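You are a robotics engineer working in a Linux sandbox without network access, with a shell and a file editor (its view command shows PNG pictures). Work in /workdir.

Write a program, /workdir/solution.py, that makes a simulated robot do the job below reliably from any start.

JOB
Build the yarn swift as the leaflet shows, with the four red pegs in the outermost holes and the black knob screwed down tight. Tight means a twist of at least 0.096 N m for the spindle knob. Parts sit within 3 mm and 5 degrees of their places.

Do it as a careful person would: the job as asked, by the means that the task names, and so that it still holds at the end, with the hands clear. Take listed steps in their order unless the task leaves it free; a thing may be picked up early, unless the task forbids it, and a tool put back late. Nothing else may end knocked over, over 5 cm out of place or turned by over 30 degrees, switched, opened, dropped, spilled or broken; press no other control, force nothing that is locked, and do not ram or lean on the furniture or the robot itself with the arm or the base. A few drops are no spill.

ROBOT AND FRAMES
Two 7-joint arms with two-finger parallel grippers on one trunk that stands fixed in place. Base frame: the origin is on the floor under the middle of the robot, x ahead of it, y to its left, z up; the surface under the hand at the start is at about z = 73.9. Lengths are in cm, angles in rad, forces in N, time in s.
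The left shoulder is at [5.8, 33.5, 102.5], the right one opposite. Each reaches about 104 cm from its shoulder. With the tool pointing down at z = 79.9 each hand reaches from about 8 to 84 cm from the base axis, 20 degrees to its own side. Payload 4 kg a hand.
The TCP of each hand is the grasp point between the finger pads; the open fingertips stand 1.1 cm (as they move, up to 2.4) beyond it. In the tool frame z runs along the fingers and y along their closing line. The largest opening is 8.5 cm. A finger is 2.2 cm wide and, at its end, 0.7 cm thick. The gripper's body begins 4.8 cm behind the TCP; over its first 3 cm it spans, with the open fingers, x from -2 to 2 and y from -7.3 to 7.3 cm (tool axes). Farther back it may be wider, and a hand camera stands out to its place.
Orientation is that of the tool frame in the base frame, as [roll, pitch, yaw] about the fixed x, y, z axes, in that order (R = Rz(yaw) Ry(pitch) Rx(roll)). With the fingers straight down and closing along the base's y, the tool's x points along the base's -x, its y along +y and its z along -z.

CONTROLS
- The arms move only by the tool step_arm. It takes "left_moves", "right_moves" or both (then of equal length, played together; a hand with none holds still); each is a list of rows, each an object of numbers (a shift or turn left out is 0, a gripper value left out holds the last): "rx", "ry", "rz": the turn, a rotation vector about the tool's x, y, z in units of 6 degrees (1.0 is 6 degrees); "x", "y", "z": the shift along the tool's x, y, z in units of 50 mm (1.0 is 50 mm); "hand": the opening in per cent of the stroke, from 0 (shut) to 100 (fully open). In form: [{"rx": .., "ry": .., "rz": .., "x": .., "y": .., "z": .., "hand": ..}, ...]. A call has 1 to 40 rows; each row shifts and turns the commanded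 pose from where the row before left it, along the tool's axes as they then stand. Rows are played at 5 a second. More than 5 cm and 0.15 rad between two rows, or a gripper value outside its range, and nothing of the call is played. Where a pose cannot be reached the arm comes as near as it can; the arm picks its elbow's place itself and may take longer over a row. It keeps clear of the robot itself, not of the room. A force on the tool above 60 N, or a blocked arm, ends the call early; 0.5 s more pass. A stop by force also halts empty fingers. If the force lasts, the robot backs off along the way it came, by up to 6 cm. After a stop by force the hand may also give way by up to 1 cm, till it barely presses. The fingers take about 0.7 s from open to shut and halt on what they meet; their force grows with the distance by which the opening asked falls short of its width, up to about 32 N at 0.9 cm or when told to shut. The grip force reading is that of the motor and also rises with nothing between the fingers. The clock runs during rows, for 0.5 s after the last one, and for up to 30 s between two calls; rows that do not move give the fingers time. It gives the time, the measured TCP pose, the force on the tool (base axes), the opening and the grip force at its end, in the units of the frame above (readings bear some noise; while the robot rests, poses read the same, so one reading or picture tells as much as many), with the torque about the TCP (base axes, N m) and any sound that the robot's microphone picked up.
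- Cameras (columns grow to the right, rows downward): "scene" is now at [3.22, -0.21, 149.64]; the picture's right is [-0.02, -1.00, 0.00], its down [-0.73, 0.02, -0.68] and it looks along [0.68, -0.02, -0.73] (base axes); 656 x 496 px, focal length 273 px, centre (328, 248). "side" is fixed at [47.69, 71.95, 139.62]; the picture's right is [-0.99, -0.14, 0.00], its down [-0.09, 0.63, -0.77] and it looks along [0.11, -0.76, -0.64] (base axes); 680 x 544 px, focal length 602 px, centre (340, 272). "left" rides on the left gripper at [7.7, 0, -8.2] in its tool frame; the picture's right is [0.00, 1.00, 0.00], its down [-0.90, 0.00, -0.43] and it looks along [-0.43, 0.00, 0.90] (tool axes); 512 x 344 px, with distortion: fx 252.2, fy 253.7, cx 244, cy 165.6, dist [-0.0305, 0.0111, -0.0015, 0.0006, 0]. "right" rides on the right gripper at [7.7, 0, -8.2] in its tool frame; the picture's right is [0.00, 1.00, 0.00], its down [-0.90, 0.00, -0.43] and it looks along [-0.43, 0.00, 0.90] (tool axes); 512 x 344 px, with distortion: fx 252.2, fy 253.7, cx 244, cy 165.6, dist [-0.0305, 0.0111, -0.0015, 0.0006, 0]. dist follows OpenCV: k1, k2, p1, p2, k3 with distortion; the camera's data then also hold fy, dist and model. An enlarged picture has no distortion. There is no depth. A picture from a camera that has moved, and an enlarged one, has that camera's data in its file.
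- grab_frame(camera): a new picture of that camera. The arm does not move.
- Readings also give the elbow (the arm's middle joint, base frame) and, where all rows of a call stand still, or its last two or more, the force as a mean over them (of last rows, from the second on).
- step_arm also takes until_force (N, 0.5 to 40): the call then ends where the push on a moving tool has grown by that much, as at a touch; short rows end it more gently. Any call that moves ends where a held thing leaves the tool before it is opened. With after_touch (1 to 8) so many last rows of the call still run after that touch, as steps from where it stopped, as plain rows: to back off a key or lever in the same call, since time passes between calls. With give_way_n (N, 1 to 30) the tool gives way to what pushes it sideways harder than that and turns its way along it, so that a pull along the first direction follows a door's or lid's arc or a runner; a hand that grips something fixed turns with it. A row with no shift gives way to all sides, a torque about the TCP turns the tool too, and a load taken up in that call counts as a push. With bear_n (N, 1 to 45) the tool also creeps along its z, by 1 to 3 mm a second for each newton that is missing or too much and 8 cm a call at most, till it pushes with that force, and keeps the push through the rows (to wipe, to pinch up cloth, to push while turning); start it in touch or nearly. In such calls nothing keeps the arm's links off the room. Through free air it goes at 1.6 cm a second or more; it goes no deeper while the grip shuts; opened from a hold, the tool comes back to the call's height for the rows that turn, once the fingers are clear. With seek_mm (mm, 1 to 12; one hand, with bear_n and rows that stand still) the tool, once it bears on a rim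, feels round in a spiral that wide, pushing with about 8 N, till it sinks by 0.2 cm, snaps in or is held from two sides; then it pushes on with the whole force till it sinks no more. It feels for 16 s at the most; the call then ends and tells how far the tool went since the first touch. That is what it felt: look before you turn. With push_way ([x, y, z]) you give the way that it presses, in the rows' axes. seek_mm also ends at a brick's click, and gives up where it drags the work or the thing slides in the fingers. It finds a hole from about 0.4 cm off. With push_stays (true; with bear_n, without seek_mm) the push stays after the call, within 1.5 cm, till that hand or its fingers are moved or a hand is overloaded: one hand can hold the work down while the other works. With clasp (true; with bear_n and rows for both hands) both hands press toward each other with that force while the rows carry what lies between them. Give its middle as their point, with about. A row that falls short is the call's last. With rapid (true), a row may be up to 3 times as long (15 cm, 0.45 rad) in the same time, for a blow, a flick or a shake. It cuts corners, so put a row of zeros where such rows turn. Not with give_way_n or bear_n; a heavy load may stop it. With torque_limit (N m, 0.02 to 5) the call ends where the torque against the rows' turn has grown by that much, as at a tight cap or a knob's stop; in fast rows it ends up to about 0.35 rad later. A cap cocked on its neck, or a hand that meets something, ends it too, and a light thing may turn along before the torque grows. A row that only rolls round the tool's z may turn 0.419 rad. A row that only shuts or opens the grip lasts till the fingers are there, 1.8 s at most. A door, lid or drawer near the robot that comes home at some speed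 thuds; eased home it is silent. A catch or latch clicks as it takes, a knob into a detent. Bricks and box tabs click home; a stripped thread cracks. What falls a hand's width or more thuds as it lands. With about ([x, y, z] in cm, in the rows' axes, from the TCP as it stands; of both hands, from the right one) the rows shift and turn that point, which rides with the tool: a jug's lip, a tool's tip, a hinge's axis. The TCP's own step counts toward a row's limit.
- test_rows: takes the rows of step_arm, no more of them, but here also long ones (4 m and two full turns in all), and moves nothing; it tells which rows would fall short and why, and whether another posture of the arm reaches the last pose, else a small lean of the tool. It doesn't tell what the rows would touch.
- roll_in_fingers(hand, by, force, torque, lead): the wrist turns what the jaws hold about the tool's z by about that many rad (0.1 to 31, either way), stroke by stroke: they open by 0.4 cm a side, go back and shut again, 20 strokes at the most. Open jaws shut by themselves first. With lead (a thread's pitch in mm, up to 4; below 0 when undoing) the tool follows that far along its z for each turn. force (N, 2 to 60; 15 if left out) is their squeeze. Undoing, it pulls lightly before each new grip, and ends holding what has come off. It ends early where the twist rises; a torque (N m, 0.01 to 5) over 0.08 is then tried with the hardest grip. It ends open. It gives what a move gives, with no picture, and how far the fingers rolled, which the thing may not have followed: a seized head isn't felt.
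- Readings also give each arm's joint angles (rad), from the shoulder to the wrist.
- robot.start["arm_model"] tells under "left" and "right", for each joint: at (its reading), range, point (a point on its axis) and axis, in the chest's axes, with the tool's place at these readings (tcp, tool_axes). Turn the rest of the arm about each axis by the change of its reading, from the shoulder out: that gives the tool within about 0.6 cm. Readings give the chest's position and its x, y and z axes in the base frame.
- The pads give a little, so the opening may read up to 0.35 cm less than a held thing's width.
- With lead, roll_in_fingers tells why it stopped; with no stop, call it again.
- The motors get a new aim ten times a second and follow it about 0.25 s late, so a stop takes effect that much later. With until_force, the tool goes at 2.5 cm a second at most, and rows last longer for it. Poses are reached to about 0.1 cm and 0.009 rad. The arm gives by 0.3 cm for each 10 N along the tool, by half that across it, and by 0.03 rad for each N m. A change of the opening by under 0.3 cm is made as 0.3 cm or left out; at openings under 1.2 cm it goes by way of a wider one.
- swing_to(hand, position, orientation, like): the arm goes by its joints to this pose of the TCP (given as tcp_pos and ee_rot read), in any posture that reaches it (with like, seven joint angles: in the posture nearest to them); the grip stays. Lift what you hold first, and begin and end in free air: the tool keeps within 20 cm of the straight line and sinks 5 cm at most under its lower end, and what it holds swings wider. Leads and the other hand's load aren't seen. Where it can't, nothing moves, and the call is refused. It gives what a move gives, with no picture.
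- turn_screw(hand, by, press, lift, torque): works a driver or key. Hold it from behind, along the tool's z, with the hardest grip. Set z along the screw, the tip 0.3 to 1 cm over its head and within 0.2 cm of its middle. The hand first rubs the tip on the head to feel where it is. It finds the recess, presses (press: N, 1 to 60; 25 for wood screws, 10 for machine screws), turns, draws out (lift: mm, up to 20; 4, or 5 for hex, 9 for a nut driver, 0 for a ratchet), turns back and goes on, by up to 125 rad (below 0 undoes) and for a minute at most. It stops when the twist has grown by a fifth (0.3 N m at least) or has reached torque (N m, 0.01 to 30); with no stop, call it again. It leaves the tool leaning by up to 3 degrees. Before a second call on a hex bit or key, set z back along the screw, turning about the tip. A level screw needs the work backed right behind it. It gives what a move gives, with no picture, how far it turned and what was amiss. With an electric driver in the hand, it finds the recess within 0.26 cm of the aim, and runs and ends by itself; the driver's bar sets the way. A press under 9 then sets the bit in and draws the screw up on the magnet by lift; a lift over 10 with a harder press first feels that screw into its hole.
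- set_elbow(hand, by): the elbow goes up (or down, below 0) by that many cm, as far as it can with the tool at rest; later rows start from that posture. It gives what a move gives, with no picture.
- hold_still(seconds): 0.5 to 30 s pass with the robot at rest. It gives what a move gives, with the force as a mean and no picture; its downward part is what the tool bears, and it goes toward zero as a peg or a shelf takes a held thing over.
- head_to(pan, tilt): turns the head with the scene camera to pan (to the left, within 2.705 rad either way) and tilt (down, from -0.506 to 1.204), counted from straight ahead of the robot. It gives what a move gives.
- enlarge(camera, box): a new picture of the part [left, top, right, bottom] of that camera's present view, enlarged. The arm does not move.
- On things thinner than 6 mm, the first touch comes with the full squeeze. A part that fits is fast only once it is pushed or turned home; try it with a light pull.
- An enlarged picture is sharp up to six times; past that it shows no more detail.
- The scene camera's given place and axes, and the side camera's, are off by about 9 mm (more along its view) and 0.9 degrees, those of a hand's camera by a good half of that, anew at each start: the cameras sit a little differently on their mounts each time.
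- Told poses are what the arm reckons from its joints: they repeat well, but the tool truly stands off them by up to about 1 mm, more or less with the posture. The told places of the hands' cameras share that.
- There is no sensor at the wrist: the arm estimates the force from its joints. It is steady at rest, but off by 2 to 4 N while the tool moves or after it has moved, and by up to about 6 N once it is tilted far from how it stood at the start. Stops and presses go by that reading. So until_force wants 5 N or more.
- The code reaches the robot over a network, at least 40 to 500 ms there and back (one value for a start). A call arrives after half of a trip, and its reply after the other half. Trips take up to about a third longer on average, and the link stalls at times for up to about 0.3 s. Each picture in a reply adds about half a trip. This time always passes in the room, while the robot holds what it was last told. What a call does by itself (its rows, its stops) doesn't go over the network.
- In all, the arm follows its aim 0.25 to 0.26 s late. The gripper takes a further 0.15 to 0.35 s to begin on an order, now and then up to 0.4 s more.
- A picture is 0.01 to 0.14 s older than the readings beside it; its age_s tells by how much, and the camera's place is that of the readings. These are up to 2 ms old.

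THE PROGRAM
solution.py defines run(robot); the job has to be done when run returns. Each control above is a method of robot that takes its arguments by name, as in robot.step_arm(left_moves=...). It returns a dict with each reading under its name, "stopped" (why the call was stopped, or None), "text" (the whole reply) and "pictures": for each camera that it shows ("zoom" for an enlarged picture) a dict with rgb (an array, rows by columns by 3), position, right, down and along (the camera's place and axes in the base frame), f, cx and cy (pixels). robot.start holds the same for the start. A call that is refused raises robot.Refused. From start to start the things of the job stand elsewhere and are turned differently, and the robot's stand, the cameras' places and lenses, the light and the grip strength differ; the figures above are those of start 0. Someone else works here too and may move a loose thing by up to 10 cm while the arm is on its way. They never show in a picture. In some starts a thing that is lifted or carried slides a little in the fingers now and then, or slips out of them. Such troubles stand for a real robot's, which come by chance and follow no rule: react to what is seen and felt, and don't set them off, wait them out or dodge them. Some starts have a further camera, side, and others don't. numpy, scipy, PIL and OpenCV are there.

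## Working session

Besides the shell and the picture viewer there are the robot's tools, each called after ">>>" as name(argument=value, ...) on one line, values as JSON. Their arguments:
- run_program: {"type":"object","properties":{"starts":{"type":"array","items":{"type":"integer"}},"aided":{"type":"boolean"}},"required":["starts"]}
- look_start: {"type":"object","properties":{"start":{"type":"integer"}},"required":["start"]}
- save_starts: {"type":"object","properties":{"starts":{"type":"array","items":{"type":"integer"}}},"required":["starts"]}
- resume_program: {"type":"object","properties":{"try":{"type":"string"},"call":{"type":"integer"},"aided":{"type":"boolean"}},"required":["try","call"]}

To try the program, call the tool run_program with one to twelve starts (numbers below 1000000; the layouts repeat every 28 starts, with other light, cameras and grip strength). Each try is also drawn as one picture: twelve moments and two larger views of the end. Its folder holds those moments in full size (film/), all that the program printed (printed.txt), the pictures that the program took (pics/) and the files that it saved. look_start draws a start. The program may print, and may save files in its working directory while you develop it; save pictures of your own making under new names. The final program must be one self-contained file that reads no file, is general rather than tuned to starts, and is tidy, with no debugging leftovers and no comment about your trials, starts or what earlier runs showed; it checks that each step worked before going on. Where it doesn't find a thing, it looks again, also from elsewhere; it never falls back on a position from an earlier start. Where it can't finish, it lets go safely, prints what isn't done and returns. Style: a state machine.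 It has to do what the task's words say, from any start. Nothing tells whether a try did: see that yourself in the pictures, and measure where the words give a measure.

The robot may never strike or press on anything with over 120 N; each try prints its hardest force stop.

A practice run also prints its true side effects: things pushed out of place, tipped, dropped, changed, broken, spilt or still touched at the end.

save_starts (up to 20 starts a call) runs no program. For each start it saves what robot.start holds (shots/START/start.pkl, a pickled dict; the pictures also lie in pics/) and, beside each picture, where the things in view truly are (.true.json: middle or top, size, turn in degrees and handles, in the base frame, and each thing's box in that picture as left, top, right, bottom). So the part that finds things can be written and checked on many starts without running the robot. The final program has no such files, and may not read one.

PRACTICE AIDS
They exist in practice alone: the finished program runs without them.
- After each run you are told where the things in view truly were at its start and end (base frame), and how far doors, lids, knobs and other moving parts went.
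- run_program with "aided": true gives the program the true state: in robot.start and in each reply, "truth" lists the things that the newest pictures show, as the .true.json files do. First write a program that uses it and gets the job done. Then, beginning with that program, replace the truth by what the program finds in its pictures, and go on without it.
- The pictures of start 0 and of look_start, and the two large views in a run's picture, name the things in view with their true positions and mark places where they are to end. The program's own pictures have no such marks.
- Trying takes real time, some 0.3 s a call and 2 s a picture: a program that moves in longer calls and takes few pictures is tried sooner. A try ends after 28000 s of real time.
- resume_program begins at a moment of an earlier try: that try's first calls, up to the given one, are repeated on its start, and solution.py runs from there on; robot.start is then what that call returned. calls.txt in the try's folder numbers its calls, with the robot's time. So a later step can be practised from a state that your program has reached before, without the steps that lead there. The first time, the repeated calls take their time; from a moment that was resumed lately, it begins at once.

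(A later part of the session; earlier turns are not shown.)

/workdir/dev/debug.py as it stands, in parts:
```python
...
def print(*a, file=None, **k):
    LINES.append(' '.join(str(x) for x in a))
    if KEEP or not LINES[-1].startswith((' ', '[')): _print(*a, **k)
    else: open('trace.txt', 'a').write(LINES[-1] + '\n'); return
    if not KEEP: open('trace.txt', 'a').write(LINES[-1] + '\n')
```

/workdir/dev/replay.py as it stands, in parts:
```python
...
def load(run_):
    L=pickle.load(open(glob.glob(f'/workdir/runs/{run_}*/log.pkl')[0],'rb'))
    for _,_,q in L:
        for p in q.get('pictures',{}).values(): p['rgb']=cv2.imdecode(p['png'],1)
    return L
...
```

```bash
cd /workdir && ls runs/016_start0; cat runs/016_start0/trace.txt | cut -c1-170 | sed -n 1,400p | grep -v identify | head -260
```

```text
calls.txt
film
film.png
log.pkl
pics
printed.txt
solution.py
trace.txt
[0] t=0 CALIBRATE foot left
   [7] #0 fit_whole_bar s pale q0.94 moved [-0.26 -0.24 -0.09] err [ 0.14 -0.6  -0.13] tilt 0.7/0 dyaw -0.0
   [7] #1 fit_whole_bar s pale q0.68 moved [-0.04  0.02 -0.03] err [-0.37 -4.37 -0.16] tilt 0.8/0 dyaw -0.0
   [7] #2 fit_whole_bar s pale q0.67 moved [ 0.11  0.01 -0.07] err [ 0.72  3.2  -0.19] tilt 0.8/0 dyaw -0.1
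   [8] #3 fit_whole_bar s dark q0.94 moved [-0.28 -0.58  0.03] err [ 0.06 -0.54 -0.01] tilt 0.5/0 dyaw -0.2
   [8] #4 fit_whole_bar s dark q0.71 moved [ 0.05 -0.03  0.04] err [-0.36 -4.36  0.03] tilt 0.5/0 dyaw -0.2
   [8] #5 fit_whole_bar s dark q0.70 moved [-0.05 -0.03 -0.04] err [ 0.48  3.23 -0.05] tilt 0.5/0 dyaw -0.2
   [11] #6 fit_whole_bar l pale q0.87 moved [0.03 0.3  0.35] err [ 0.13 -0.31  0.31] tilt 0.1/0 dyaw 0.1
   [11] #7 fit_whole_bar l pale q0.66 moved [ 0.01  0.02 -0.05] err [-0.39 -4.08  0.26] tilt 0.2/0 dyaw 0.1
   [11] #8 fit_whole_bar l pale q0.65 moved [-0.   -0.01 -0.05] err [0.66 3.46 0.25] tilt 0.1/0 dyaw 0.1
   [14] #9 calibrate_arm l pale q1.00 moved [-0.38  0.03 -0.06] err [-0.25 -0.28  0.24] tilt 0.1/0 dyaw 0.1
   [17] #10 calibrate_arm l pale q0.99 moved [ 0.17  0.04 -0.09] err [ 0.1  -0.08  0.14] tilt 0.5/0 dyaw 0.0
   [20] #11 calibrate_arm l pale q1.00 moved [ 0.02  0.04 -0.07] err [ 0.01 -0.03 -0.16] tilt 0.3/0 dyaw 0.1
   [23] #12 calibrate_arm l pale q0.80 moved [-0.04 -0.04  0.08] err [-0.07 -0.09  0.08] tilt 0.0/0 dyaw -0.0
   => q0.97 scale 1.004 err [-0.12  0.18  0.2 ] [-0.03 -0.11  0.15] [(1.002, array([-0.07, -0.08, -0.02]))]
   [28] #13 fit_whole_bar r dark q0.96 moved [0.35 0.1  0.4 ] err [ 0.44 -0.45  0.36] tilt 0.7/0 dyaw -0.1
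   [28] #14 fit_whole_bar r dark q0.70 moved [0.   0.02 0.01] err [ 0.04 -4.23  0.37] tilt 0.8/0 dyaw -0.1
   [28] #15 fit_whole_bar r dark q0.69 moved [-0.    0.01 -0.07] err [0.85 3.36 0.29] tilt 0.6/0 dyaw -0.2
   [31] #16 calibrate_arm r dark q1.00 moved [-0.79 -0.07 -0.12] err [-0.35 -0.53  0.23] tilt 0.0/0 dyaw 0.0
   [34] #17 calibrate_arm r dark q0.99 moved [ 0.07 -0.01 -0.22] err [ 0.08 -0.16 -0.04] tilt 0.7/0 dyaw 0.0
   [37] #18 calibrate_arm r dark q1.00 moved [-0.05  0.01 -0.03] err [ 0.02 -0.05 -0.08] tilt 0.2/0 dyaw -0.1
   [40] #19 calibrate_arm r dark q0.78 moved [-0.   -0.01  0.01] err [ 0.02 -0.03 -0.02] tilt 0.1/0 dyaw -0.0
   => q0.95 scale 1.002 err [-0.06  0.33  0.36] [-0.15 -0.5  -0.22] [(1.002, array([ 0.02, -0.03, -0.03]))]
   [44] #20 fit_whole_bar s pale q0.94 moved [-0.11 -0.19 -0.32] err [ 0.29 -0.55 -0.36] tilt 0.6/0 dyaw -0.0
   [44] #21 fit_whole_bar s pale q0.66 moved [-0.    0.04 -0.09] err [-0.18 -4.31 -0.45] tilt 0.8/0 dyaw -0.0
   [44] #22 fit_whole_bar s pale q0.66 moved [ 0.11  0.03 -0.06] err [ 0.87  3.26 -0.42] tilt 0.7/0 dyaw -0.0
   [45] #23 fit_whole_bar s dark q0.94 moved [-0.12 -0.64 -0.2 ] err [ 0.22 -0.6  -0.24] tilt 0.5/0 dyaw -0.2
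   [45] #24 fit_whole_bar s dark q0.72 moved [ 0.05 -0.04  0.03] err [-0.2  -4.43 -0.21] tilt 0.5/0 dyaw -0.2
   [45] #25 fit_whole_bar s dark q0.72 moved [-0.05 -0.01 -0.04] err [ 0.64  3.19 -0.28] tilt 0.5/0 dyaw -0.2
[45] t=68.6 SURVEY foot left
[53] t=68.6 CHOOSE foot left
[53] t=68.6 FETCH foot left spot [61.43 11.34 74.51] axis [0. 0. 1.]
   grasp left [67.33 -1.41 80.05] h-0 l-8
   [59] #33 sight l foot q1.00 moved [-0.03  0.04 -0.06] err [-0.06  0.    0.08] tilt 0.0/0
[61] t=89.4 PLACE foot left spot [61.43 11.34 74.51] axis [0. 0. 1.]
   placing [61.38 11.37 79.91] h-8 l-8
[67] t=96.6 VERIFY foot left spot [61.43 11.34 74.51] axis [0. 0. 1.]
   [71] #34 sight l foot q1.00 moved [-0.08  0.05 -0.09] err [-0.09  0.04  0.09] tilt 0.1/0
[71] t=98.7 CHOOSE foot left spot [61.43 11.34 74.51] axis [0. 0. 1.]
[71] t=98.7 FETCH collar left
   grasp right [ 60.76 -30.1   77.15] h27 l-8
   [78] #35 sight r collar q0.92 moved [-0.24  0.1   0.1 ] err [-0.03 -0.05 -0.12] tilt 0.0/0
[80] t=118.3 PLACE collar right
   placing [61.17 11.3  79.59] h-9 l-8
   [86] #36 measure r collar q0.86 moved [-0.11 -0.05  0.08] err [-0.01 -0.01  0.02] tilt 1.0/0
   [86] #37 measure_base r foot q1.00 moved [ 0.08 -0.04 -0.04] err [-0.01 -0.    0.04] tilt 0.1/0
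   => load-mouth [-3.19 -1.69  1.41] w 3.25
   [90] #38 measure r collar q0.90 moved [0.02 0.01 0.04] err [-0.02 -0.04 -0.04] tilt 0.4/1
   [90] #39 measure_base r foot q1.00 moved [-0.   -0.02  0.02] err [-0.02 -0.03  0.07] tilt 0.1/0
   => load-mouth [ 0.1  -0.01  0.43] w 3.25
   [93] #40 measure r collar q0.89 moved [-0.02 -0.01 -0.01] err [ 0.02 -0.02 -0.05] tilt 1.1/1
   [93] #41 measure_base r foot q0.99 moved [0.01 0.01 0.01] err [-0.01 -0.02  0.07] tilt 0.1/0
   => load-mouth [-0.07  0.01 -0.58] w 3.25
   [94] step_arm t=132.0 stopped in row 4 (right hand): the force on the tool changed by as much as was asked; the commanded pose now lies on the row's line, as far along
   [95] step_arm t=133.2 stopped in row 3 (right hand): the force on the tool changed by as much as was asked; the commanded pose now lies on the row's line, as far along
   [96] step_arm t=134.5 stopped in row 3 (right hand): the force on the tool changed by as much as was asked; the commanded pose now lies on the row's line, as far along
[97] t=135.7 VERIFY collar right
   [101] #42 measure_base r foot q0.99 moved [-0.  0. -0.] err [-0.01 -0.01  0.07] tilt 0.1/0
   [101] #43 is_seated r collar q0.99 moved [-0.02 -0.05 -0.16] err [-0.02 -0.06 -0.16] tilt 0.0/0
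[101] t=137.5 CHOOSE collar right
[101] t=137.5 FETCH pale right
   grasp left [49.46  9.15 77.49] h111 l0
   [108] #44 sight l pale q0.82 moved [0.03 0.01 0.04] err [-0.05 -0.07  0.02] tilt 0.3/0 dyaw -0.1
[110] t=156.7 PLACE pale left
   placing [60.1  14.37 81.31] h-46 l0
   [116] #45 measure l pale q0.68 moved [-0.01  0.17 -0.11] err [-0.02 -0.01 -0.  ] tilt 0.6/0 dyaw 0.1
   [116] #46 measure_base l foot q1.00 moved [-0.09  0.01  0.05] err [-0.1  -0.    0.12] tilt 0.1/0
   => load-mouth [-1.52  3.2   2.01] w 3.07
   [121] #47 measure l pale q0.72 moved [ 0.06 -0.08  0.02] err [ 0.09 -0.01  0.02] tilt 0.2/0 dyaw -0.4
   [121] #48 measure_base l foot q1.00 moved [ 0.01  0.04 -0.01] err [-0.09  0.04  0.11] tilt 0.1/0
   => load-mouth [-0.02 -0.14  0.45] w 3.04
   [124] #49 measure l pale q0.70 moved [-0.02 -0.04  0.02] err [ 0.04 -0.01  0.05] tilt 0.3/1 dyaw 0.1
   [124] #50 measure_base l foot q0.99 moved [-0.   -0.02 -0.01] err [-0.09  0.02  0.09] tilt 0.1/0
   => load-mouth [ 0.04 -0.02  0.39] w 3.04
   [127] #51 measure l pale q0.72 moved [ 0.03  0.01 -0.03] err [ 0.03 -0.04 -0.  ] tilt 0.3/1 dyaw 0.1
   [127] #52 measure_base l foot q0.99 moved [ 0.01  0.   -0.01] err [-0.08  0.02  0.08] tilt 0.1/0
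   => load-mouth [ 0.01 -0.06 -0.55] w 3.04
[129] t=177.1 VERIFY pale left
   [133] #53 measure_base l foot q0.99 moved [-0.04  0.    0.04] err [-0.13  0.02  0.12] tilt 0.1/0
   [133] #54 is_seated l pale q0.94 moved [-0.03 -0.01  0.02] err [-0.05  0.01  0.09] tilt 0.1/0 dyaw 0.1
[133] t=178.9 CHOOSE pale left
[133] t=178.9 FETCH dark left
   grasp left [ 53.96 -15.45  77.2 ] h-51 l0
   [138] #55 sight l dark q0.88 moved [-0.03  0.1  -0.07] err [-0.02  0.08 -0.1 ] tilt 0.1/0 dyaw 0.0
[140] t=189.8 PLACE dark left
   placing [58.38 10.02 81.1 ] h49 l-0
   [145] #56 measure l dark q0.76 moved [-0.06  0.09 -0.05] err [-0.05  0.1  -0.03] tilt 0.3/0 dyaw 0.2
   [145] #57 measure_base l foot q1.00 moved [ 0.07  0.04 -0.  ] err [-0.06  0.06  0.12] tilt 0.1/0
   [145] #58 measure_base l pale q0.97 moved [-0.06  0.05 -0.04] err [-0.05  0.1   0.06] tilt 0.3/0 dyaw 0.1
   => load-mouth [-3.29 -1.46  2.18] w 3.04
   [149] #59 measure l dark q0.82 moved [-0.01 -0.12 -0.  ] err [-0.07  0.03 -0.06] tilt 0.5/1 dyaw -0.0
   [149] #60 measure_base l foot q0.99 moved [-0.02 -0.06 -0.01] err [-0.08  0.    0.11] tilt 0.1/0
   [149] #61 measure_base l pale q0.96 moved [ 0.   -0.02 -0.02] err [-0.07  0.03  0.03] tilt 0.2/0 dyaw 0.1
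   => load-mouth [ 0.01 -0.06  0.46] w 3.04
   [152] #62 measure l dark q0.79 moved [-0.03  0.08 -0.01] err [-0.13  0.06 -0.02] tilt 0.0/1 dyaw -0.5
   [152] #63 measure_base l foot q1.00 moved [-0.03  0.04 -0.01] err [-0.11  0.04  0.11] tilt 0.1/0
   [152] #64 measure_base l pale q0.97 moved [-0.    0.    0.01] err [-0.1   0.07  0.03] tilt 0.2/0 dyaw 0.1
   => load-mouth [-0.03  0.03 -0.59] w 3.04
[154] t=205.8 VERIFY dark left
   [158] #65 measure_base l foot q1.00 moved [ 0.04 -0.03 -0.01] err [-0.07  0.01  0.1 ] tilt 0.1/0
   [158] #66 measure_base l pale q0.99 moved [ 0.09 -0.03 -0.02] err [-0.07  0.01  0.01] tilt 0.3/0 dyaw -0.5
   [158] #67 is_seated l dark q0.93 moved [-0.13 -0.12 -0.33] err [-0.2  -0.12 -0.28] tilt 0.5/0 dyaw -0.6
[158] t=207.5 CHOOSE dark left
[158] t=207.5 FETCH knob left
   grasp right [ 58.33 -34.9   77.91] h-18 l-8
   [166] #68 sight r knob q0.88 moved [-0.26  0.21  0.27] err [-0.01 -0.07  0.05] tilt 0.0/0
   grasp right [ 58.08 -34.69  78.18] h-18 l-8
   [170] #69 sight r knob q0.87 moved [-0.01 -0.03  0.  ] err [-0.02 -0.1   0.05] tilt 0.0/0
[172] t=229.5 PLACE knob right
   placing [61.25 11.26 84.78] h1 l-8
   [178] #70 measure r knob q0.90 moved [-0.02  0.02 -0.02] err [-0.05 -0.03 -0.04] tilt 1.4/1
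   [178] #71 measure_base r foot q1.00 moved [ 0.05 -0.04 -0.05] err [-0.02 -0.03  0.05] tilt 0.1/0
   => load-mouth [-2.7  -2.17  1.16] w 3.13
   [183] #72 measure r knob q0.84 moved [ 0.01  0.05 -0.03] err [-0.06 -0.08 -0.08] tilt 0.2/1
   [183] #73 measure_base r foot q1.00 moved [-0.01  0.02 -0.  ] err [-0.03 -0.01  0.05] tilt 0.1/0
   => load-mouth [-0.03  0.04  0.32] w 3.13
   [186] #74 measure r knob q0.89 moved [-0.01  0.01  0.03] err [-0.02 -0.01  0.01] tilt 0.5/1
   [186] #75 measure_base r foot q0.98 moved [0.   0.   0.01] err [-0.03 -0.01  0.06] tilt 0.1/0
   => load-mouth [ 0.   -0.01 -0.5 ] w 3.13
[187] t=244.0 VERIFY knob right
   [192] #76 measure_base r foot q1.00 moved [ 0.    0.01 -0.01] err [-0.02 -0.    0.05] tilt 0.1/0
   [192] #77 is_seated r knob q0.86 moved [-0.   -0.01 -0.09] err [-0.03 -0.01  0.01] tilt 0.0/0
[192] t=246.9 CHOOSE knob right
[192] t=246.9 TIGHTEN knob right
   [199] #78 measure_base l foot q0.99 moved [-0.05  0.02  0.05] err [-0.08  0.01  0.1 ] tilt 0.1/0
   [199] #79 knob_height l knob q0.88 moved [ 0.02  0.05 -0.01] err [-0.07  0.05  0.05] tilt 0.0/0
   => knob height 6.40
   [201] roll_in_fingers t=328.7 None ['fingers rolled: 15.882'] [61.44, 11.42, 84.45] [-0.8, 1.2, -0.3] 4.56
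   [202] roll_in_fingers t=389.5 None ['fingers rolled: 12.566'] [61.45, 11.4, 84.28] [-2.7, -1.4, -0.9] 4.56
   [203] roll_in_fingers t=459.5 the twist at the wrist rose to the torque asked for ['fingers rolled: 11.449'] [61.43, 11.39, 84.17] [-2.4, 0.6, -2.0] 4.65
   [207] #80 measure_base l foot q0.93 moved [0.04 0.16 0.02] err [-0.04 -0.03  0.12] tilt 0.1/0
   [207] #81 knob_height l knob q0.88 moved [-0.    0.04 -0.76] err [-0.04  0.01  0.11] tilt 0.0/0
   => knob height 5.64
[207] t=463.4 CHOOSE knob left
[207] t=463.4 FETCH peg 1 left
   grasp left [69.02 33.32 79.21] h-40 l-15
   [212] #82 sight l peg q0.87 moved [-0.41 -0.13  0.29] err [-0.11  0.12  0.  ] tilt 0.0/0
   grasp left [68.61 33.19 79.5 ] h-40 l-15
   [217] #83 sight l peg q0.90 moved [-0.01 -0.01 -0.02] err [-0.12  0.11 -0.02] tilt 0.0/0
[219] t=478.1 PLACE peg 1 left
   placing [69.63 -5.66 83.71] h-9 l-15
   [225] #84 measure l peg q0.79 moved [0.02 0.03 0.19] err [-0.07  0.04  0.  ] tilt 0.9/1
   [225] #85 measure_base l pale q0.89 moved [-0.06  0.03  0.  ] err [-0.09  0.01  0.03] tilt 0.4/0 dyaw -0.2
   => load-mouth [-0.85  2.8   1.29] w 1.64
   [229] #86 measure l peg q0.82 moved [ 0.01  0.01 -0.  ] err [-0.05  0.06  0.12] tilt 0.5/0
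   [229] #87 measure_base l pale q0.98 moved [ 0.12  0.08 -0.  ] err [0.02 0.09 0.03] tilt 0.5/0 dyaw -0.3
   => load-mouth [-0.05 -0.02  0.41] w 1.64
   [232] #88 measure l peg q0.82 moved [ 0.01 -0.01  0.03] err [0.02 0.05 0.1 ] tilt 0.4/0
   [232] #89 measure_base l pale q0.99 moved [ 0.07  0.01 -0.01] err [0.09 0.11 0.02] tilt 0.5/0 dyaw -0.1
   => load-mouth [-0.12 -0.02 -0.59] w 1.64
[234] t=492.6 VERIFY peg 1 left
   [237] #90 measure_base l pale q0.80 moved [-0.1  -0.32  0.29] err [-0.01 -0.21  0.31] tilt 1.3/0 dyaw 0.5
   [237] #91 is_seated l peg q0.90 moved [-0.23  0.18 -0.68] err [-0.05  0.09  0.07] tilt 0.0/0
   [239] #92 sight l peg q0.91 moved [-0.03  0.02 -0.08] err [-0.08  0.11 -0.02] tilt 0.0/0
verify: the peg 1 is not seated
[239] t=493.9 RECOVER peg 1 left
[240] t=497.4 CHOOSE peg 1 left
[240] t=497.4 FETCH peg 3 left
   grasp left [74.86 32.77 79.13] h-40 l-15
   [246] #93 sight l peg q0.93 moved [-0.63 -0.11  0.15] err [-0.19  0.09 -0.22] tilt 0.0/0
   grasp left [74.24 32.67 79.28] h-49 l-15
   [251] #94 sight l peg q0.86 moved [ 0.09 -0.05  0.16] err [-0.1   0.05 -0.06] tilt 0.0/0
[253] t=512.9 PLACE peg 3 left
   placing [79.41 17.59 83.21] h-28 l-15
   [259] #95 measure l peg q0.82 moved [0.02 0.1  0.05] err [-0.01  0.08  0.03] tilt 0.9/1
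   [259] #96 measure_base l dark q0.95 moved [0.07 0.18 0.26] err [-0.12  0.05  0.01] tilt 0.2/0 dyaw 0.4
   => load-mouth [-2.63  1.83  1.12] w 1.64
   [264] #97 measure l peg q0.87 moved [-0.02 -0.06  0.08] err [-0.06  0.07  0.05] tilt 0.0/0
   [264] #98 measure_base l dark q0.83 moved [ 0.   -0.01 -0.05] err [-0.11  0.03 -0.04] tilt 1.1/0 dyaw 0.4
   => load-mouth [ 0.08 -0.03  0.52] w 1.64
   [267] #99 measure l peg q0.88 moved [-0.01 -0.04 -0.01] err [-0.03  0.08  0.07] tilt 0.0/0
   [267] #100 measure_base l dark q0.85 moved [-0.02  0.   -0.02] err [-0.14  0.04 -0.06] tilt 1.5/0 dyaw -0.6
   => load-mouth [ 0.05 -0.03 -0.53] w 1.64
[269] t=527.0 VERIFY peg 3 left
   [273] #101 measure_base l dark q0.83 moved [0.   0.04 0.16] err [-0.14  0.08  0.1 ] tilt 1.5/0 dyaw 0.1
   [273] #102 is_seated l peg q0.87 moved [ 0.05 -0.04  0.06] err [0.01 0.03 0.13] tilt 0.0/0
[273] t=529.2 CHOOSE peg 3 left
[273] t=529.2 FETCH peg 2 left
   grasp left [74.2  26.94 79.25] h-15 l-8
   [279] #103 sight l peg q0.90 moved [-0.49 -0.1   0.21] err [-0.14  0.01 -0.05] tilt 0.0/0
   grasp left [73.71 26.83 79.46] h-15 l-8
   [284] #104 sight l peg q0.89 moved [ 0.03 -0.    0.04] err [-0.11  0.01 -0.02] tilt 0.0/0
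[286] t=545.0 PLACE peg 2 left
   placing [55.13 29.48 83.52] h-16 l-8
   [292] #105 measure l peg q0.76 moved [0.04 0.04 0.07] err [-0.02  0.04  0.17] tilt 0.7/0
   [292] #106 measure_base l pale q0.99 moved [-0.04  0.2  -0.19] err [-0.05 -0.02  0.12] tilt 0.6/0 dyaw -0.1
   => load-mouth [-3.55  0.79  1.33] w 1.64
   [296] #107 measure l peg q0.78 moved [ 0.01 -0.01  0.06] err [-0.01  0.02  0.16] tilt 0.4/0
   [296] #108 measure_base l pale q0.98 moved [ 0.01  0.   -0.01] err [-0.04 -0.01  0.11] tilt 0.4/0 dyaw -0.1
   => load-mouth [ 0.   -0.    0.51] w 1.64
   [299] #109 measure l peg q0.79 moved [ 0.03 -0.01  0.05] err [ 0.05 -0.02  0.16] tilt 0.4/0
   [299] #110 measure_base l pale q0.97 moved [ 0.   -0.03 -0.  ] err [-0.04 -0.04  0.11] tilt 0.3/0 dyaw -0.0
   => load-mouth [-0.03  0.01 -0.58] w 1.64
[301] t=558.6 VERIFY peg 2 left
   [304] #111 measure_base l pale q0.90 moved [-0.02 -0.01  0.05] err [-0.06 -0.05  0.16] tilt 0.7/0 dyaw 0.1
   [304] #112 is_seated l peg q0.86 moved [-0.02  0.06 -0.02] err [-0.12  0.03  0.07] tilt 0.0/0
[304] t=560.0 CHOOSE peg 2 left
[304] t=560.0 FETCH peg 1 left
   grasp left [67.23 -6.55 83.58] h13 l-15
   [310] #113 sight l peg q0.87 moved [-0.01  0.01  0.04] err [-0.08  0.03  0.03] tilt 0.0/0
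[312] t=573.7 PLACE peg 1 left
   placing [67.29 -6.63 83.87] h13 l-15
   [317] #114 measure l peg q0.80 moved [ 0.08  0.04 -0.07] err [0.   0.08 0.09] tilt 0.7/1
   [317] #115 measure_base l pale q1.00 moved [ 0.07  0.13 -0.2 ] err [ 0.01  0.08 -0.04] tilt 0.7/0 dyaw -0.1
   => load-mouth [-3.21  1.07  1.35] w 1.64
   [321] #116 measure l peg q0.79 moved [-0.04  0.04  0.05] err [-0.1  0.1 -0. ] tilt 0.5/0
   [321] #117 measure_base l pale q0.92 moved [ 0.07 -0.13  0.16] err [ 0.08 -0.04  0.12] tilt 1.3/0 dyaw -0.0
   => load-mouth [-0.12  0.17  0.04] w 1.64
   [324] #118 measure l peg q0.82 moved [ 0.02 -0.04 -0.02] err [0.   0.12 0.02] tilt 0.8/1
   [324] #119 measure_base l pale q1.00 moved [-0.01 -0.03  0.  ] err [ 0.07 -0.08  0.12] tilt 1.3/0 dyaw 0.0
   => load-mouth [-0.04 -0.03  0.38] w 1.64
   [327] #120 measure l peg q0.81 moved [ 0.01 -0.01  0.03] err [-0.08  0.05  0.06] tilt 0.7/1
   [327] #121 measure_base l pale q1.00 moved [-0.01 -0.01  0.  ] err [ 0.06 -0.09  0.12] tilt 1.2/0 dyaw 0.2
   => load-mouth [-0.01 -0.   -0.57] w 1.64
[329] t=586.4 VERIFY peg 1 left
   [332] #122 measure_base l pale q0.96 moved [0.18 0.   0.33] err [ 0.34 -0.08  0.45] tilt 2.9/0 dyaw 0.3
   [332] #123 is_seated l peg q0.26 moved [ 0.01 -0.48 -0.02] err [-24.99  -1.15   9.67] tilt 0.0/90
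   [334] #124 sight l peg q0.25 moved [ 0.26  0.93 -0.34] err [-24.29   0.48   8.79] tilt 0.6/90
verify: the peg 1 is not seated
[335] t=587.7 RECOVER peg 1 left
[336] t=591.9 CHOOSE peg 1 left
[336] t=591.9 FETCH peg 1 left
   grasp left [68.54 27.61 79.05] h-15 l-15
   [342] #131 sight l peg q0.88 moved [-0.57 -0.15  0.45] err [-0.13  0.13 -0.  ] tilt 0.0/0
   grasp left [67.98 27.46 79.5 ] h-15 l-15
   [347] #132 sight l peg q0.90 moved [ 0.01 -0.02  0.  ] err [-0.12  0.11  0.  ] tilt 0.0/0
[349] t=606.6 PLACE peg 1 left
   placing [67.01 -6.84 84.99] h13 l-15
   [355] #133 measure l peg q0.80 moved [ 0.06  0.03 -0.05] err [-0.07  0.04  0.02] tilt 0.7/0
   [355] #134 measure_base l pale q0.99 moved [-0.29  0.11 -0.58] err [ 0.05  0.03 -0.12] tilt 1.0/0 dyaw -0.1
   => load-mouth [-2.8   1.02  2.58] w 1.64
   [359] #135 measure l peg q0.81 moved [-0.03  0.01  0.1 ] err [-0.11  0.05  0.05] tilt 0.6/1
   [359] #136 measure_base l pale q0.97 moved [-0.04  0.02  0.03] err [ 0.    0.05 -0.1 ] tilt 0.8/0 dyaw -0.0
   => load-mouth [-0.03 -0.1   0.46] w 1.64
   [362] #137 measure l peg q0.80 moved [ 0.04  0.01 -0.03] err [-0.01  0.05  0.01] tilt 0.3/0
   [362] #138 measure_base l pale q1.00 moved [0.01 0.02 0.  ] err [ 0.01  0.07 -0.09] tilt 0.8/0 dyaw 0.0
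   => load-mouth [-0.02  0.02 -0.68] w 1.64
[364] t=620.8 VERIFY peg 1 left
   [367] #139 measure_base l pale q0.85 moved [ 0.14 -0.12  0.07] err [ 0.06  0.05 -0.02] tilt 1.5/0 dyaw 0.2
   [367] #140 is_seated l peg q0.90 moved [-0.21  0.04 -0.44] err [-0.02  0.08  0.01] tilt 0.0/0
   [369] #141 sight l peg q0.88 moved [-0.02  0.01 -0.07] err [-0.04  0.09 -0.06] tilt 0.0/0
verify: the peg 1 is not seated
[369] t=622.0 RECOVER peg 1 left
[370] t=625.5 CHOOSE peg 1 left
[370] t=625.5 FETCH peg 1 left
   grasp left [66.56 -6.77 83.54] h13 l-15
   [375] #142 sight l peg q0.86 moved [ 0.   -0.04  0.01] err [-0.04  0.05 -0.05] tilt 0.0/0
[377] t=635.7 PLACE peg 1 left
   placing [66.8  -6.82 84.05] h13 l-15
   [382] #143 measure l peg q0.81 moved [0.07 0.01 0.03] err [-0.    0.14  0.07] tilt 0.4/1
   [382] #144 measure_base l pale q1.00 moved [-0.12  0.1  -0.09] err [-0.06  0.15 -0.11] tilt 0.7/0 dyaw -0.3
   => load-mouth [-2.96  1.16  1.65] w 1.64
   [387] #145 measure l peg q0.85 moved [-0.02 -0.03  0.04] err [-0.01  0.05  0.04] tilt 0.5/1
   [387] #146 measure_base l pale q0.98 moved [-0.01 -0.12  0.  ] err [-0.07  0.03 -0.11] tilt 0.6/0 dyaw -0.2
   => load-mouth [0.03 0.2  0.47] w 1.64
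   [390] #147 measure l peg q0.81 moved [ 0.    0.04 -0.04] err [-0.1   0.14  0.05] tilt 0.1/0
   [390] #148 measure_base l pale q1.00 moved [ 0.01  0.01 -0.  ] err [-0.06  0.04 -0.11] tilt 0.6/0 dyaw -0.2
   => load-mouth [-0.07 -0.07  0.38] w 1.64
   [393] #149 measure l peg q0.82 moved [0.03 0.02 0.  ] err [-0.02  0.06  0.05] tilt 0.7/1
   [393] #150 measure_base l pale q1.00 moved [ 0.01 -0.03 -0.  ] err [-0.06  0.01 -0.11] tilt 0.6/0 dyaw 0.0
```

```bash
cd /workdir && cat runs/016_start0/trace.txt | cut -c1-170 | grep -v identify | sed -n 260,400p; sed -n 228,240p runs/016_start0/calls.txt | cut -c1-250;  sed -n 322,336p runs/016_start0/calls.txt | cut -c1-250
```

```text
   [393] #150 measure_base l pale q1.00 moved [ 0.01 -0.03 -0.  ] err [-0.06  0.01 -0.11] tilt 0.6/0 dyaw 0.0
   => load-mouth [-0.02  0.11 -0.6 ] w 1.64
[395] t=649.0 VERIFY peg 1 left
   [398] #151 measure_base l pale q0.86 moved [0.12 0.   0.02] err [ 0.06  0.01 -0.09] tilt 1.1/0 dyaw 0.0
   [398] #152 is_seated l peg q0.91 moved [-0.21  0.02 -0.24] err [-0.06  0.11 -0.03] tilt 0.0/0
[398] t=650.2 CHOOSE peg 1 left
choose: there is no way to bring the peg 4 to its seat
[398] t=650.2 RECOVER peg 4 left
[399] t=682.8 CHOOSE peg 4 left
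choose: there is no way to bring the peg 4 to its seat
[399] t=682.8 RECOVER peg 4 left
[400] t=714.9 CHOOSE peg 4 left
choose: there is no way to bring the peg 4 to its seat
[400] t=714.9 RECOVER peg 4 left
[401] t=747.1 CHOOSE peg 4 left
choose: there is no way to bring the peg 4 to its seat
[401] t=747.1 RECOVER peg 4 left
[402] t=779.3 CHOOSE peg 4 left
choose: there is no way to bring the peg 4 to its seat
[402] t=779.3 RECOVER peg 4 left
[403] t=811.4 CHOOSE peg 4 left
choose: there is no way to bring the peg 4 to its seat
[403] t=811.4 RECOVER peg 4 left
[404] t=843.6 CHOOSE peg 4 left
choose: there is no way to bring the peg 4 to its seat
[404] t=843.6 RECOVER peg 4 left
[405] t=875.7 CHOOSE peg 4 left
choose: there is no way to bring the peg 4 to its seat
[405] t=875.7 RECOVER peg 4 left
[406] t=907.8 CHOOSE peg 4 left
choose: there is no way to bring the peg 4 to its seat
[406] t=907.8 RECOVER peg 4 left
[407] t=940.0 CHOOSE peg 4 left
choose: there is no way to bring the peg 4 to its seat
Not done: seating the peg 4
228 487.9 s enlarge
229 488.0 s enlarge
230 489.8 s step_arm
231 490.0 s enlarge
232 490.2 s enlarge
233 491.4 s step_arm
234 492.6 s step_arm
235 493.9 s step_arm
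236 494.0 s enlarge
237 494.2 s enlarge
238 494.8 s enlarge
239 495.0 s enlarge
240 497.4 s hold_still
322 581.4 s step_arm
323 581.5 s enlarge
324 581.8 s enlarge
325 583.6 s step_arm
326 583.8 s enlarge
327 584.0 s enlarge
328 585.2 s step_arm
329 586.4 s step_arm
330 587.7 s step_arm
331 587.8 s enlarge
332 588.0 s enlarge
333 588.5 s enlarge
334 588.8 s enlarge
335 589.4 s enlarge
336 591.9 s hold_still
```

```bash
cd /workdir && python3 dev/replay.py 016_start0 336 86 87 90 91 120 121 122 123 2>&1 | tail -3
```

```text
stopped at 337 test_rows
```

View /workdir/dev/m.png

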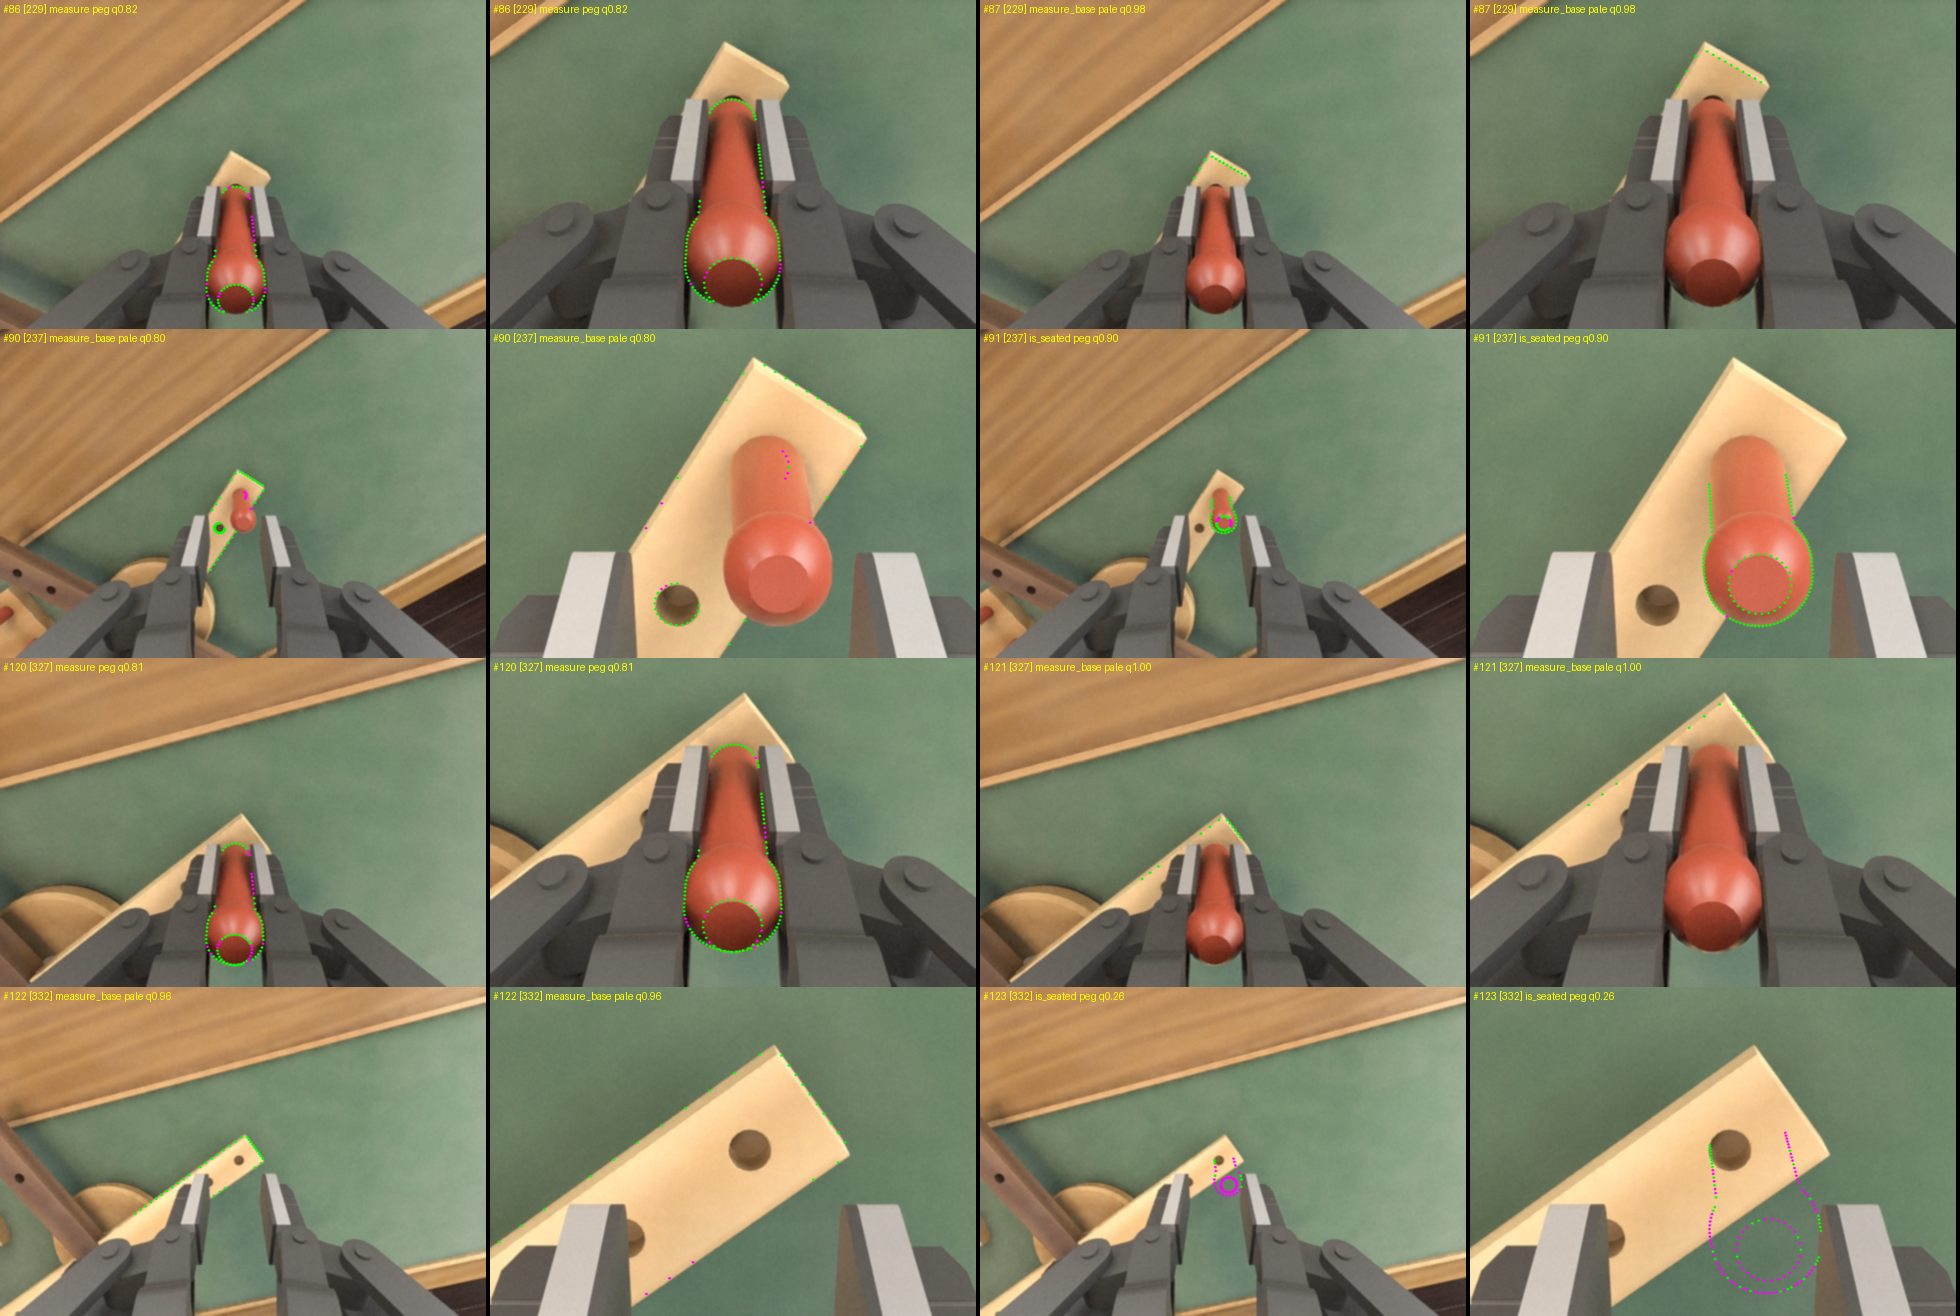

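```bash
cd /workdir && cat > dev/tt.py <<'EOF'
"""tt.py RUN FROM TO [names]: tcp, force and truth per call"""
import sys,pickle,glob,numpy as np
L=pickle.load(open(glob.glob(f'/workdir/runs/{sys.argv[1]}*/log.pkl')[0],'rb'))
names=sys.argv[4:] or ['peg','arm']
last=None
for i in range(int(sys.argv[2]),min(len(L),int(sys.argv[3])+1)):
    n,kw,q=L[i]
    side='left' if 'left_moves' in kw or 'left' in (kw.get('hand'),kw.get('camera')) else 'right'
    if n=='test_rows': continue
    print(i,n,side[0],q.get('time_s'),q.get(side+'_tcp_pos'),q.get(side+'_wrist_force'),q.get(side+'_width'),(q.get('stopped') or '')[:60],list(q.get('pictures',{})),[l for l in q['text'].split('\n') if 'heard' in l])
    T=[(t['name'],t['centre'],t['yaw'],t['tilt']) for t in q.get('truth',[]) if any(k in t['name'] for k in names)]
    if q.get('pictures') and T!=last:
        for t in T: print('       ',*t)
        last=T
EOF
python3 dev/tt.py 016_start0 308 335; python3 - <<'EOF'
import pickle
L=pickle.load(open('/workdir/runs/016_start0/log.pkl','rb'))
print(L[328][2].keys()); print(L[328][2]['text']); print(L[328][2]['truth'][:3])
EOF
```

```text
308 step_arm l 567.4 [67.2, -6.6, 92.12] [-4.0, 1.3, -1.2] 3.13  [] []
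309 enlarge l None None None None  ['zoom'] []
        pale swift arm [61.5, 11.6, 79.2] -72.0 0
        dark swift arm [61.5, 11.6, 79.2] 19.0 0
        red swift peg [67.4, -6.6, 83.1] -102.0 0
        red swift peg [79.5, 17.9, 83.0] -86.0 0
        red swift peg [68.2, 27.3, 79.0] -96.0 0
        red swift peg [55.6, 29.8, 83.1] -98.0 0
310 enlarge l None None None None  ['zoom'] []
311 step_arm l 572.2 [67.23, -6.45, 83.65] [-2.1, 0.9, 0.9] 3.13  [] []
312 step_arm l 573.7 [67.23, -6.46, 83.68] [-2.1, 0.6, 1.1] 1.64  [] []
314 step_arm l 574.9 [67.21, -6.46, 86.29] [-2.7, 1.2, -1.3] 1.64  [] []
315 step_arm l 576.1 [64.03, -5.43, 86.36] [-1.6, -0.5, -0.8] 1.64  [] []
316 enlarge l None None None None  ['zoom'] []
        pale swift arm [61.5, 11.6, 79.2] -72.0 0
        dark swift arm [61.5, 11.6, 79.2] 19.0 2
        red swift peg [64.2, -5.5, 85.8] -102.0 1
        red swift peg [79.7, 17.9, 82.4] -86.0 2
        red swift peg [68.2, 27.3, 79.0] -96.0 0
        red swift peg [55.5, 29.8, 83.1] -98.0 0
317 enlarge l None None None None  ['zoom'] []
        pale swift arm [61.5, 11.6, 79.2] -72.0 0
        dark swift arm [61.5, 11.6, 79.2] 19.0 2
        red swift peg [64.2, -5.5, 85.7] -102.0 1
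        red swift peg [79.7, 17.9, 82.4] -86.0 2
        red swift peg [68.2, 27.3, 79.0] -96.0 0
        red swift peg [55.5, 29.8, 83.1] -98.0 0
318 step_arm l 577.9 [67.22, -6.49, 86.21] [-2.0, 0.3, -0.4] 1.64  [] []
319 step_arm l 579.2 [67.27, -6.55, 85.41] [-3.5, 1.8, 0.3] 1.64  [] []
320 enlarge l None None None None  ['zoom'] []
        pale swift arm [61.5, 11.6, 79.2] -72.0 0
        dark swift arm [61.5, 11.6, 79.2] 19.0 2
        red swift peg [67.5, -6.6, 84.9] -102.0 0
        red swift peg [79.7, 17.9, 82.4] -86.0 2
        red swift peg [68.2, 27.3, 79.0] -96.0 0
        red swift peg [55.5, 29.8, 83.1] -98.0 0
321 enlarge l None None None None  ['zoom'] []
322 step_arm l 581.4 [67.35, -6.69, 85.75] [-2.4, 0.2, 0.0] 1.64  [] []
323 enlarge l None None None None  ['zoom'] []
        pale swift arm [61.5, 11.6, 79.2] -72.0 0
        dark swift arm [61.5, 11.6, 79.2] 19.0 2
        red swift peg [67.6, -6.8, 85.2] -102.0 1
        red swift peg [79.7, 17.9, 82.4] -86.0 2
        red swift peg [68.2, 27.3, 79.0] -96.0 0
        red swift peg [55.5, 29.8, 83.1] -98.0 0
324 enlarge l None None None None  ['zoom'] []
        pale swift arm [61.5, 11.6, 79.2] -72.0 0
        dark swift arm [61.5, 11.6, 79.2] 19.0 2
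        red swift peg [67.5, -6.8, 85.2] -102.0 1
        red swift peg [79.7, 17.9, 82.4] -86.0 2
        red swift peg [68.2, 27.3, 79.0] -96.0 0
        red swift peg [55.5, 29.8, 83.1] -98.0 0
325 step_arm l 583.6 [67.36, -6.65, 84.76] [-2.6, 1.7, 0.2] 1.64  [] []
326 enlarge l None None None None  ['zoom'] []
        pale swift arm [61.5, 11.6, 79.2] -72.0 0
        dark swift arm [61.5, 11.6, 79.2] 19.0 3
        red swift peg [67.6, -6.7, 84.2] -102.0 1
        red swift peg [79.7, 17.9, 82.3] -86.0 3
        red swift peg [68.2, 27.3, 79.0] -96.0 0
        red swift peg [55.6, 29.8, 83.3] -98.0 0
327 enlarge l None None None None  ['zoom'] []
        pale swift arm [61.5, 11.6, 79.2] -72.0 0
        dark swift arm [61.5, 11.6, 79.2] 19.0 3
        red swift peg [67.6, -6.7, 84.2] -102.0 1
        red swift peg [79.7, 17.9, 82.3] -86.0 3
        red swift peg [68.2, 27.3, 79.0] -96.0 0
        red swift peg [55.6, 29.8, 83.2] -98.0 0
328 step_arm l 585.2 [67.39, -6.65, 84.43] [-0.5, 0.3, -0.8] 1.64  [] []
329 step_arm l 586.4 [67.37, -6.65, 84.42] [-0.6, 0.2, -1.1] 2.73  [] []
330 step_arm l 587.7 [67.33, -6.61, 93.0] [-3.1, 0.1, -1.4] 2.73  [] []
331 enlarge l None None None None  ['zoom'] []
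        pale swift arm [61.4, 11.6, 79.2] -74.0 0
        dark swift arm [61.5, 11.6, 79.2] 16.0 0
        red swift peg [92.1, -6.2, 74.8] -162.0 90
        red swift peg [101.7, 58.1, 67.6] -15.0 144
        red swift peg [68.2, 27.3, 79.0] -96.0 0
        red swift peg [62.3, 37.7, 75.4] 111.0 90
332 enlarge l None None None None  ['zoom'] []
        pale swift arm [61.4, 11.6, 79.2] -74.0 0
        dark swift arm [61.5, 11.6, 79.2] 16.0 0
        red swift peg [92.1, -6.2, 74.8] -162.0 90
        red swift peg [103.7, 73.5, 51.5] -161.0 45
        red swift peg [68.2, 27.3, 79.0] -96.0 0
        red swift peg [62.3, 37.7, 75.4] 111.0 90
333 enlarge l None None None None  ['zoom'] []
        pale swift arm [61.4, 11.6, 79.2] -74.0 0
        dark swift arm [61.5, 11.6, 79.2] 16.0 0
        red swift peg [92.1, -6.2, 74.8] -162.0 90
        red swift peg [104.6, 90.8, 46.9] -167.0 90
        red swift peg [68.2, 27.3, 79.0] -96.0 0
        red swift peg [62.3, 37.7, 75.4] 111.0 90
334 enlarge l None None None None  ['zoom'] []
        pale swift arm [61.4, 11.6, 79.2] -74.0 0
        dark swift arm [61.5, 11.6, 79.2] 16.0 0
        red swift peg [92.1, -6.2, 74.8] -162.0 90
        red swift peg [105.5, 91.1, 46.8] 15.0 90
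        red swift peg [68.2, 27.3, 79.0] -96.0 0
        red swift peg [62.3, 37.7, 75.4] 111.0 90
335 enlarge l None None None None  ['zoom'] []
        pale swift arm [61.4, 11.6, 79.2] -74.0 0
        dark swift arm [61.5, 11.6, 79.2] 16.0 0
        red swift peg [92.1, -6.2, 74.8] -162.0 90
        red swift peg [106.1, 91.2, 46.8] 12.0 90
        red swift peg [68.2, 27.3, 79.0] -96.0 0
        red swift peg [62.3, 37.7, 75.4] 111.0 90
dict_keys(['stopped', 'text', 'time_s', 'left_tcp_pos', 'left_ee_rot', 'left_wrist_force', 'left_wrist_torque', 'left_width', 'left_finger_force', 'left_joint angles', 'left_elbow', 'right_tcp_pos', 'right_ee_rot', 'right_wrist_force', 'right_wrist_torque', 'right_width', 'right_finger_force', 'right_joint angles', 'right_elbow', "left joints allow a turn about the tool's z of", 'chest position', 'chest axes', 'head pan, tilt', 'truth', 'pictures'])
time_s: 585.2
left_tcp_pos: [67.39, -6.65, 84.43]
left_ee_rot: [-3.14, -0.269, -0.351]
left_wrist_force: [-0.5, 0.3, -0.8]
left_wrist_torque: [-0.03, -0.31, -0.07]
left_width: 1.64
left_finger_force: 31.9
left_joint angles: [0.59, 1.007, -0.026, 0.913, 0.108, 0.965, -0.302]
left_elbow: [35.8, 13.69, 125.01]
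right_tcp_pos: [29.78, -54.87, 105.07]
right_ee_rot: [-3.139, -0.007, -0.353]
right_wrist_force: [-0.9, 0.0, -0.2]
right_wrist_torque: [0.05, -0.16, 0.08]
right_width: 4.28
right_finger_force: 0.1
right_joint angles: [-0.38, 0.035, 0.389, 1.812, -0.017, 1.292, 0.421]
right_elbow: [7.4, -34.21, 144.49]
left joints allow a turn about the tool's z of: [3.665, -3.142]
chest position: [0.01, -0.01, 102.49]
chest axes: [[1.0, 0.0, 0.0], [0.0, 1.0, 0.0], [0.0, 0.0, 1.0]]
head pan, tilt: [-0.002, 0.85]
[{'name': 'swift foot', 'centre': [61.5, 11.6, 78.0], 'size': [14.3, 14.3, 7.0], 'yaw': -105.0, 'tilt': 0, 'foot_top_z': [74.5, 81.5]}, {'name': 'bearing collar', 'centre': [61.5, 11.6, 77.6], 'size': [3.2, 3.1, 1.5], 'yaw': -66.0, 'tilt': 1, 'foot_top_z': [76.8, 78.4]}, {'name': 'pale swift arm', 'centre': [61.5, 11.5, 79.2], 'size': [42.1, 3.1, 1.7], 'yaw': -72.0, 'tilt': 2, 'foot_top_z': [77.8, 80.6]}]
```

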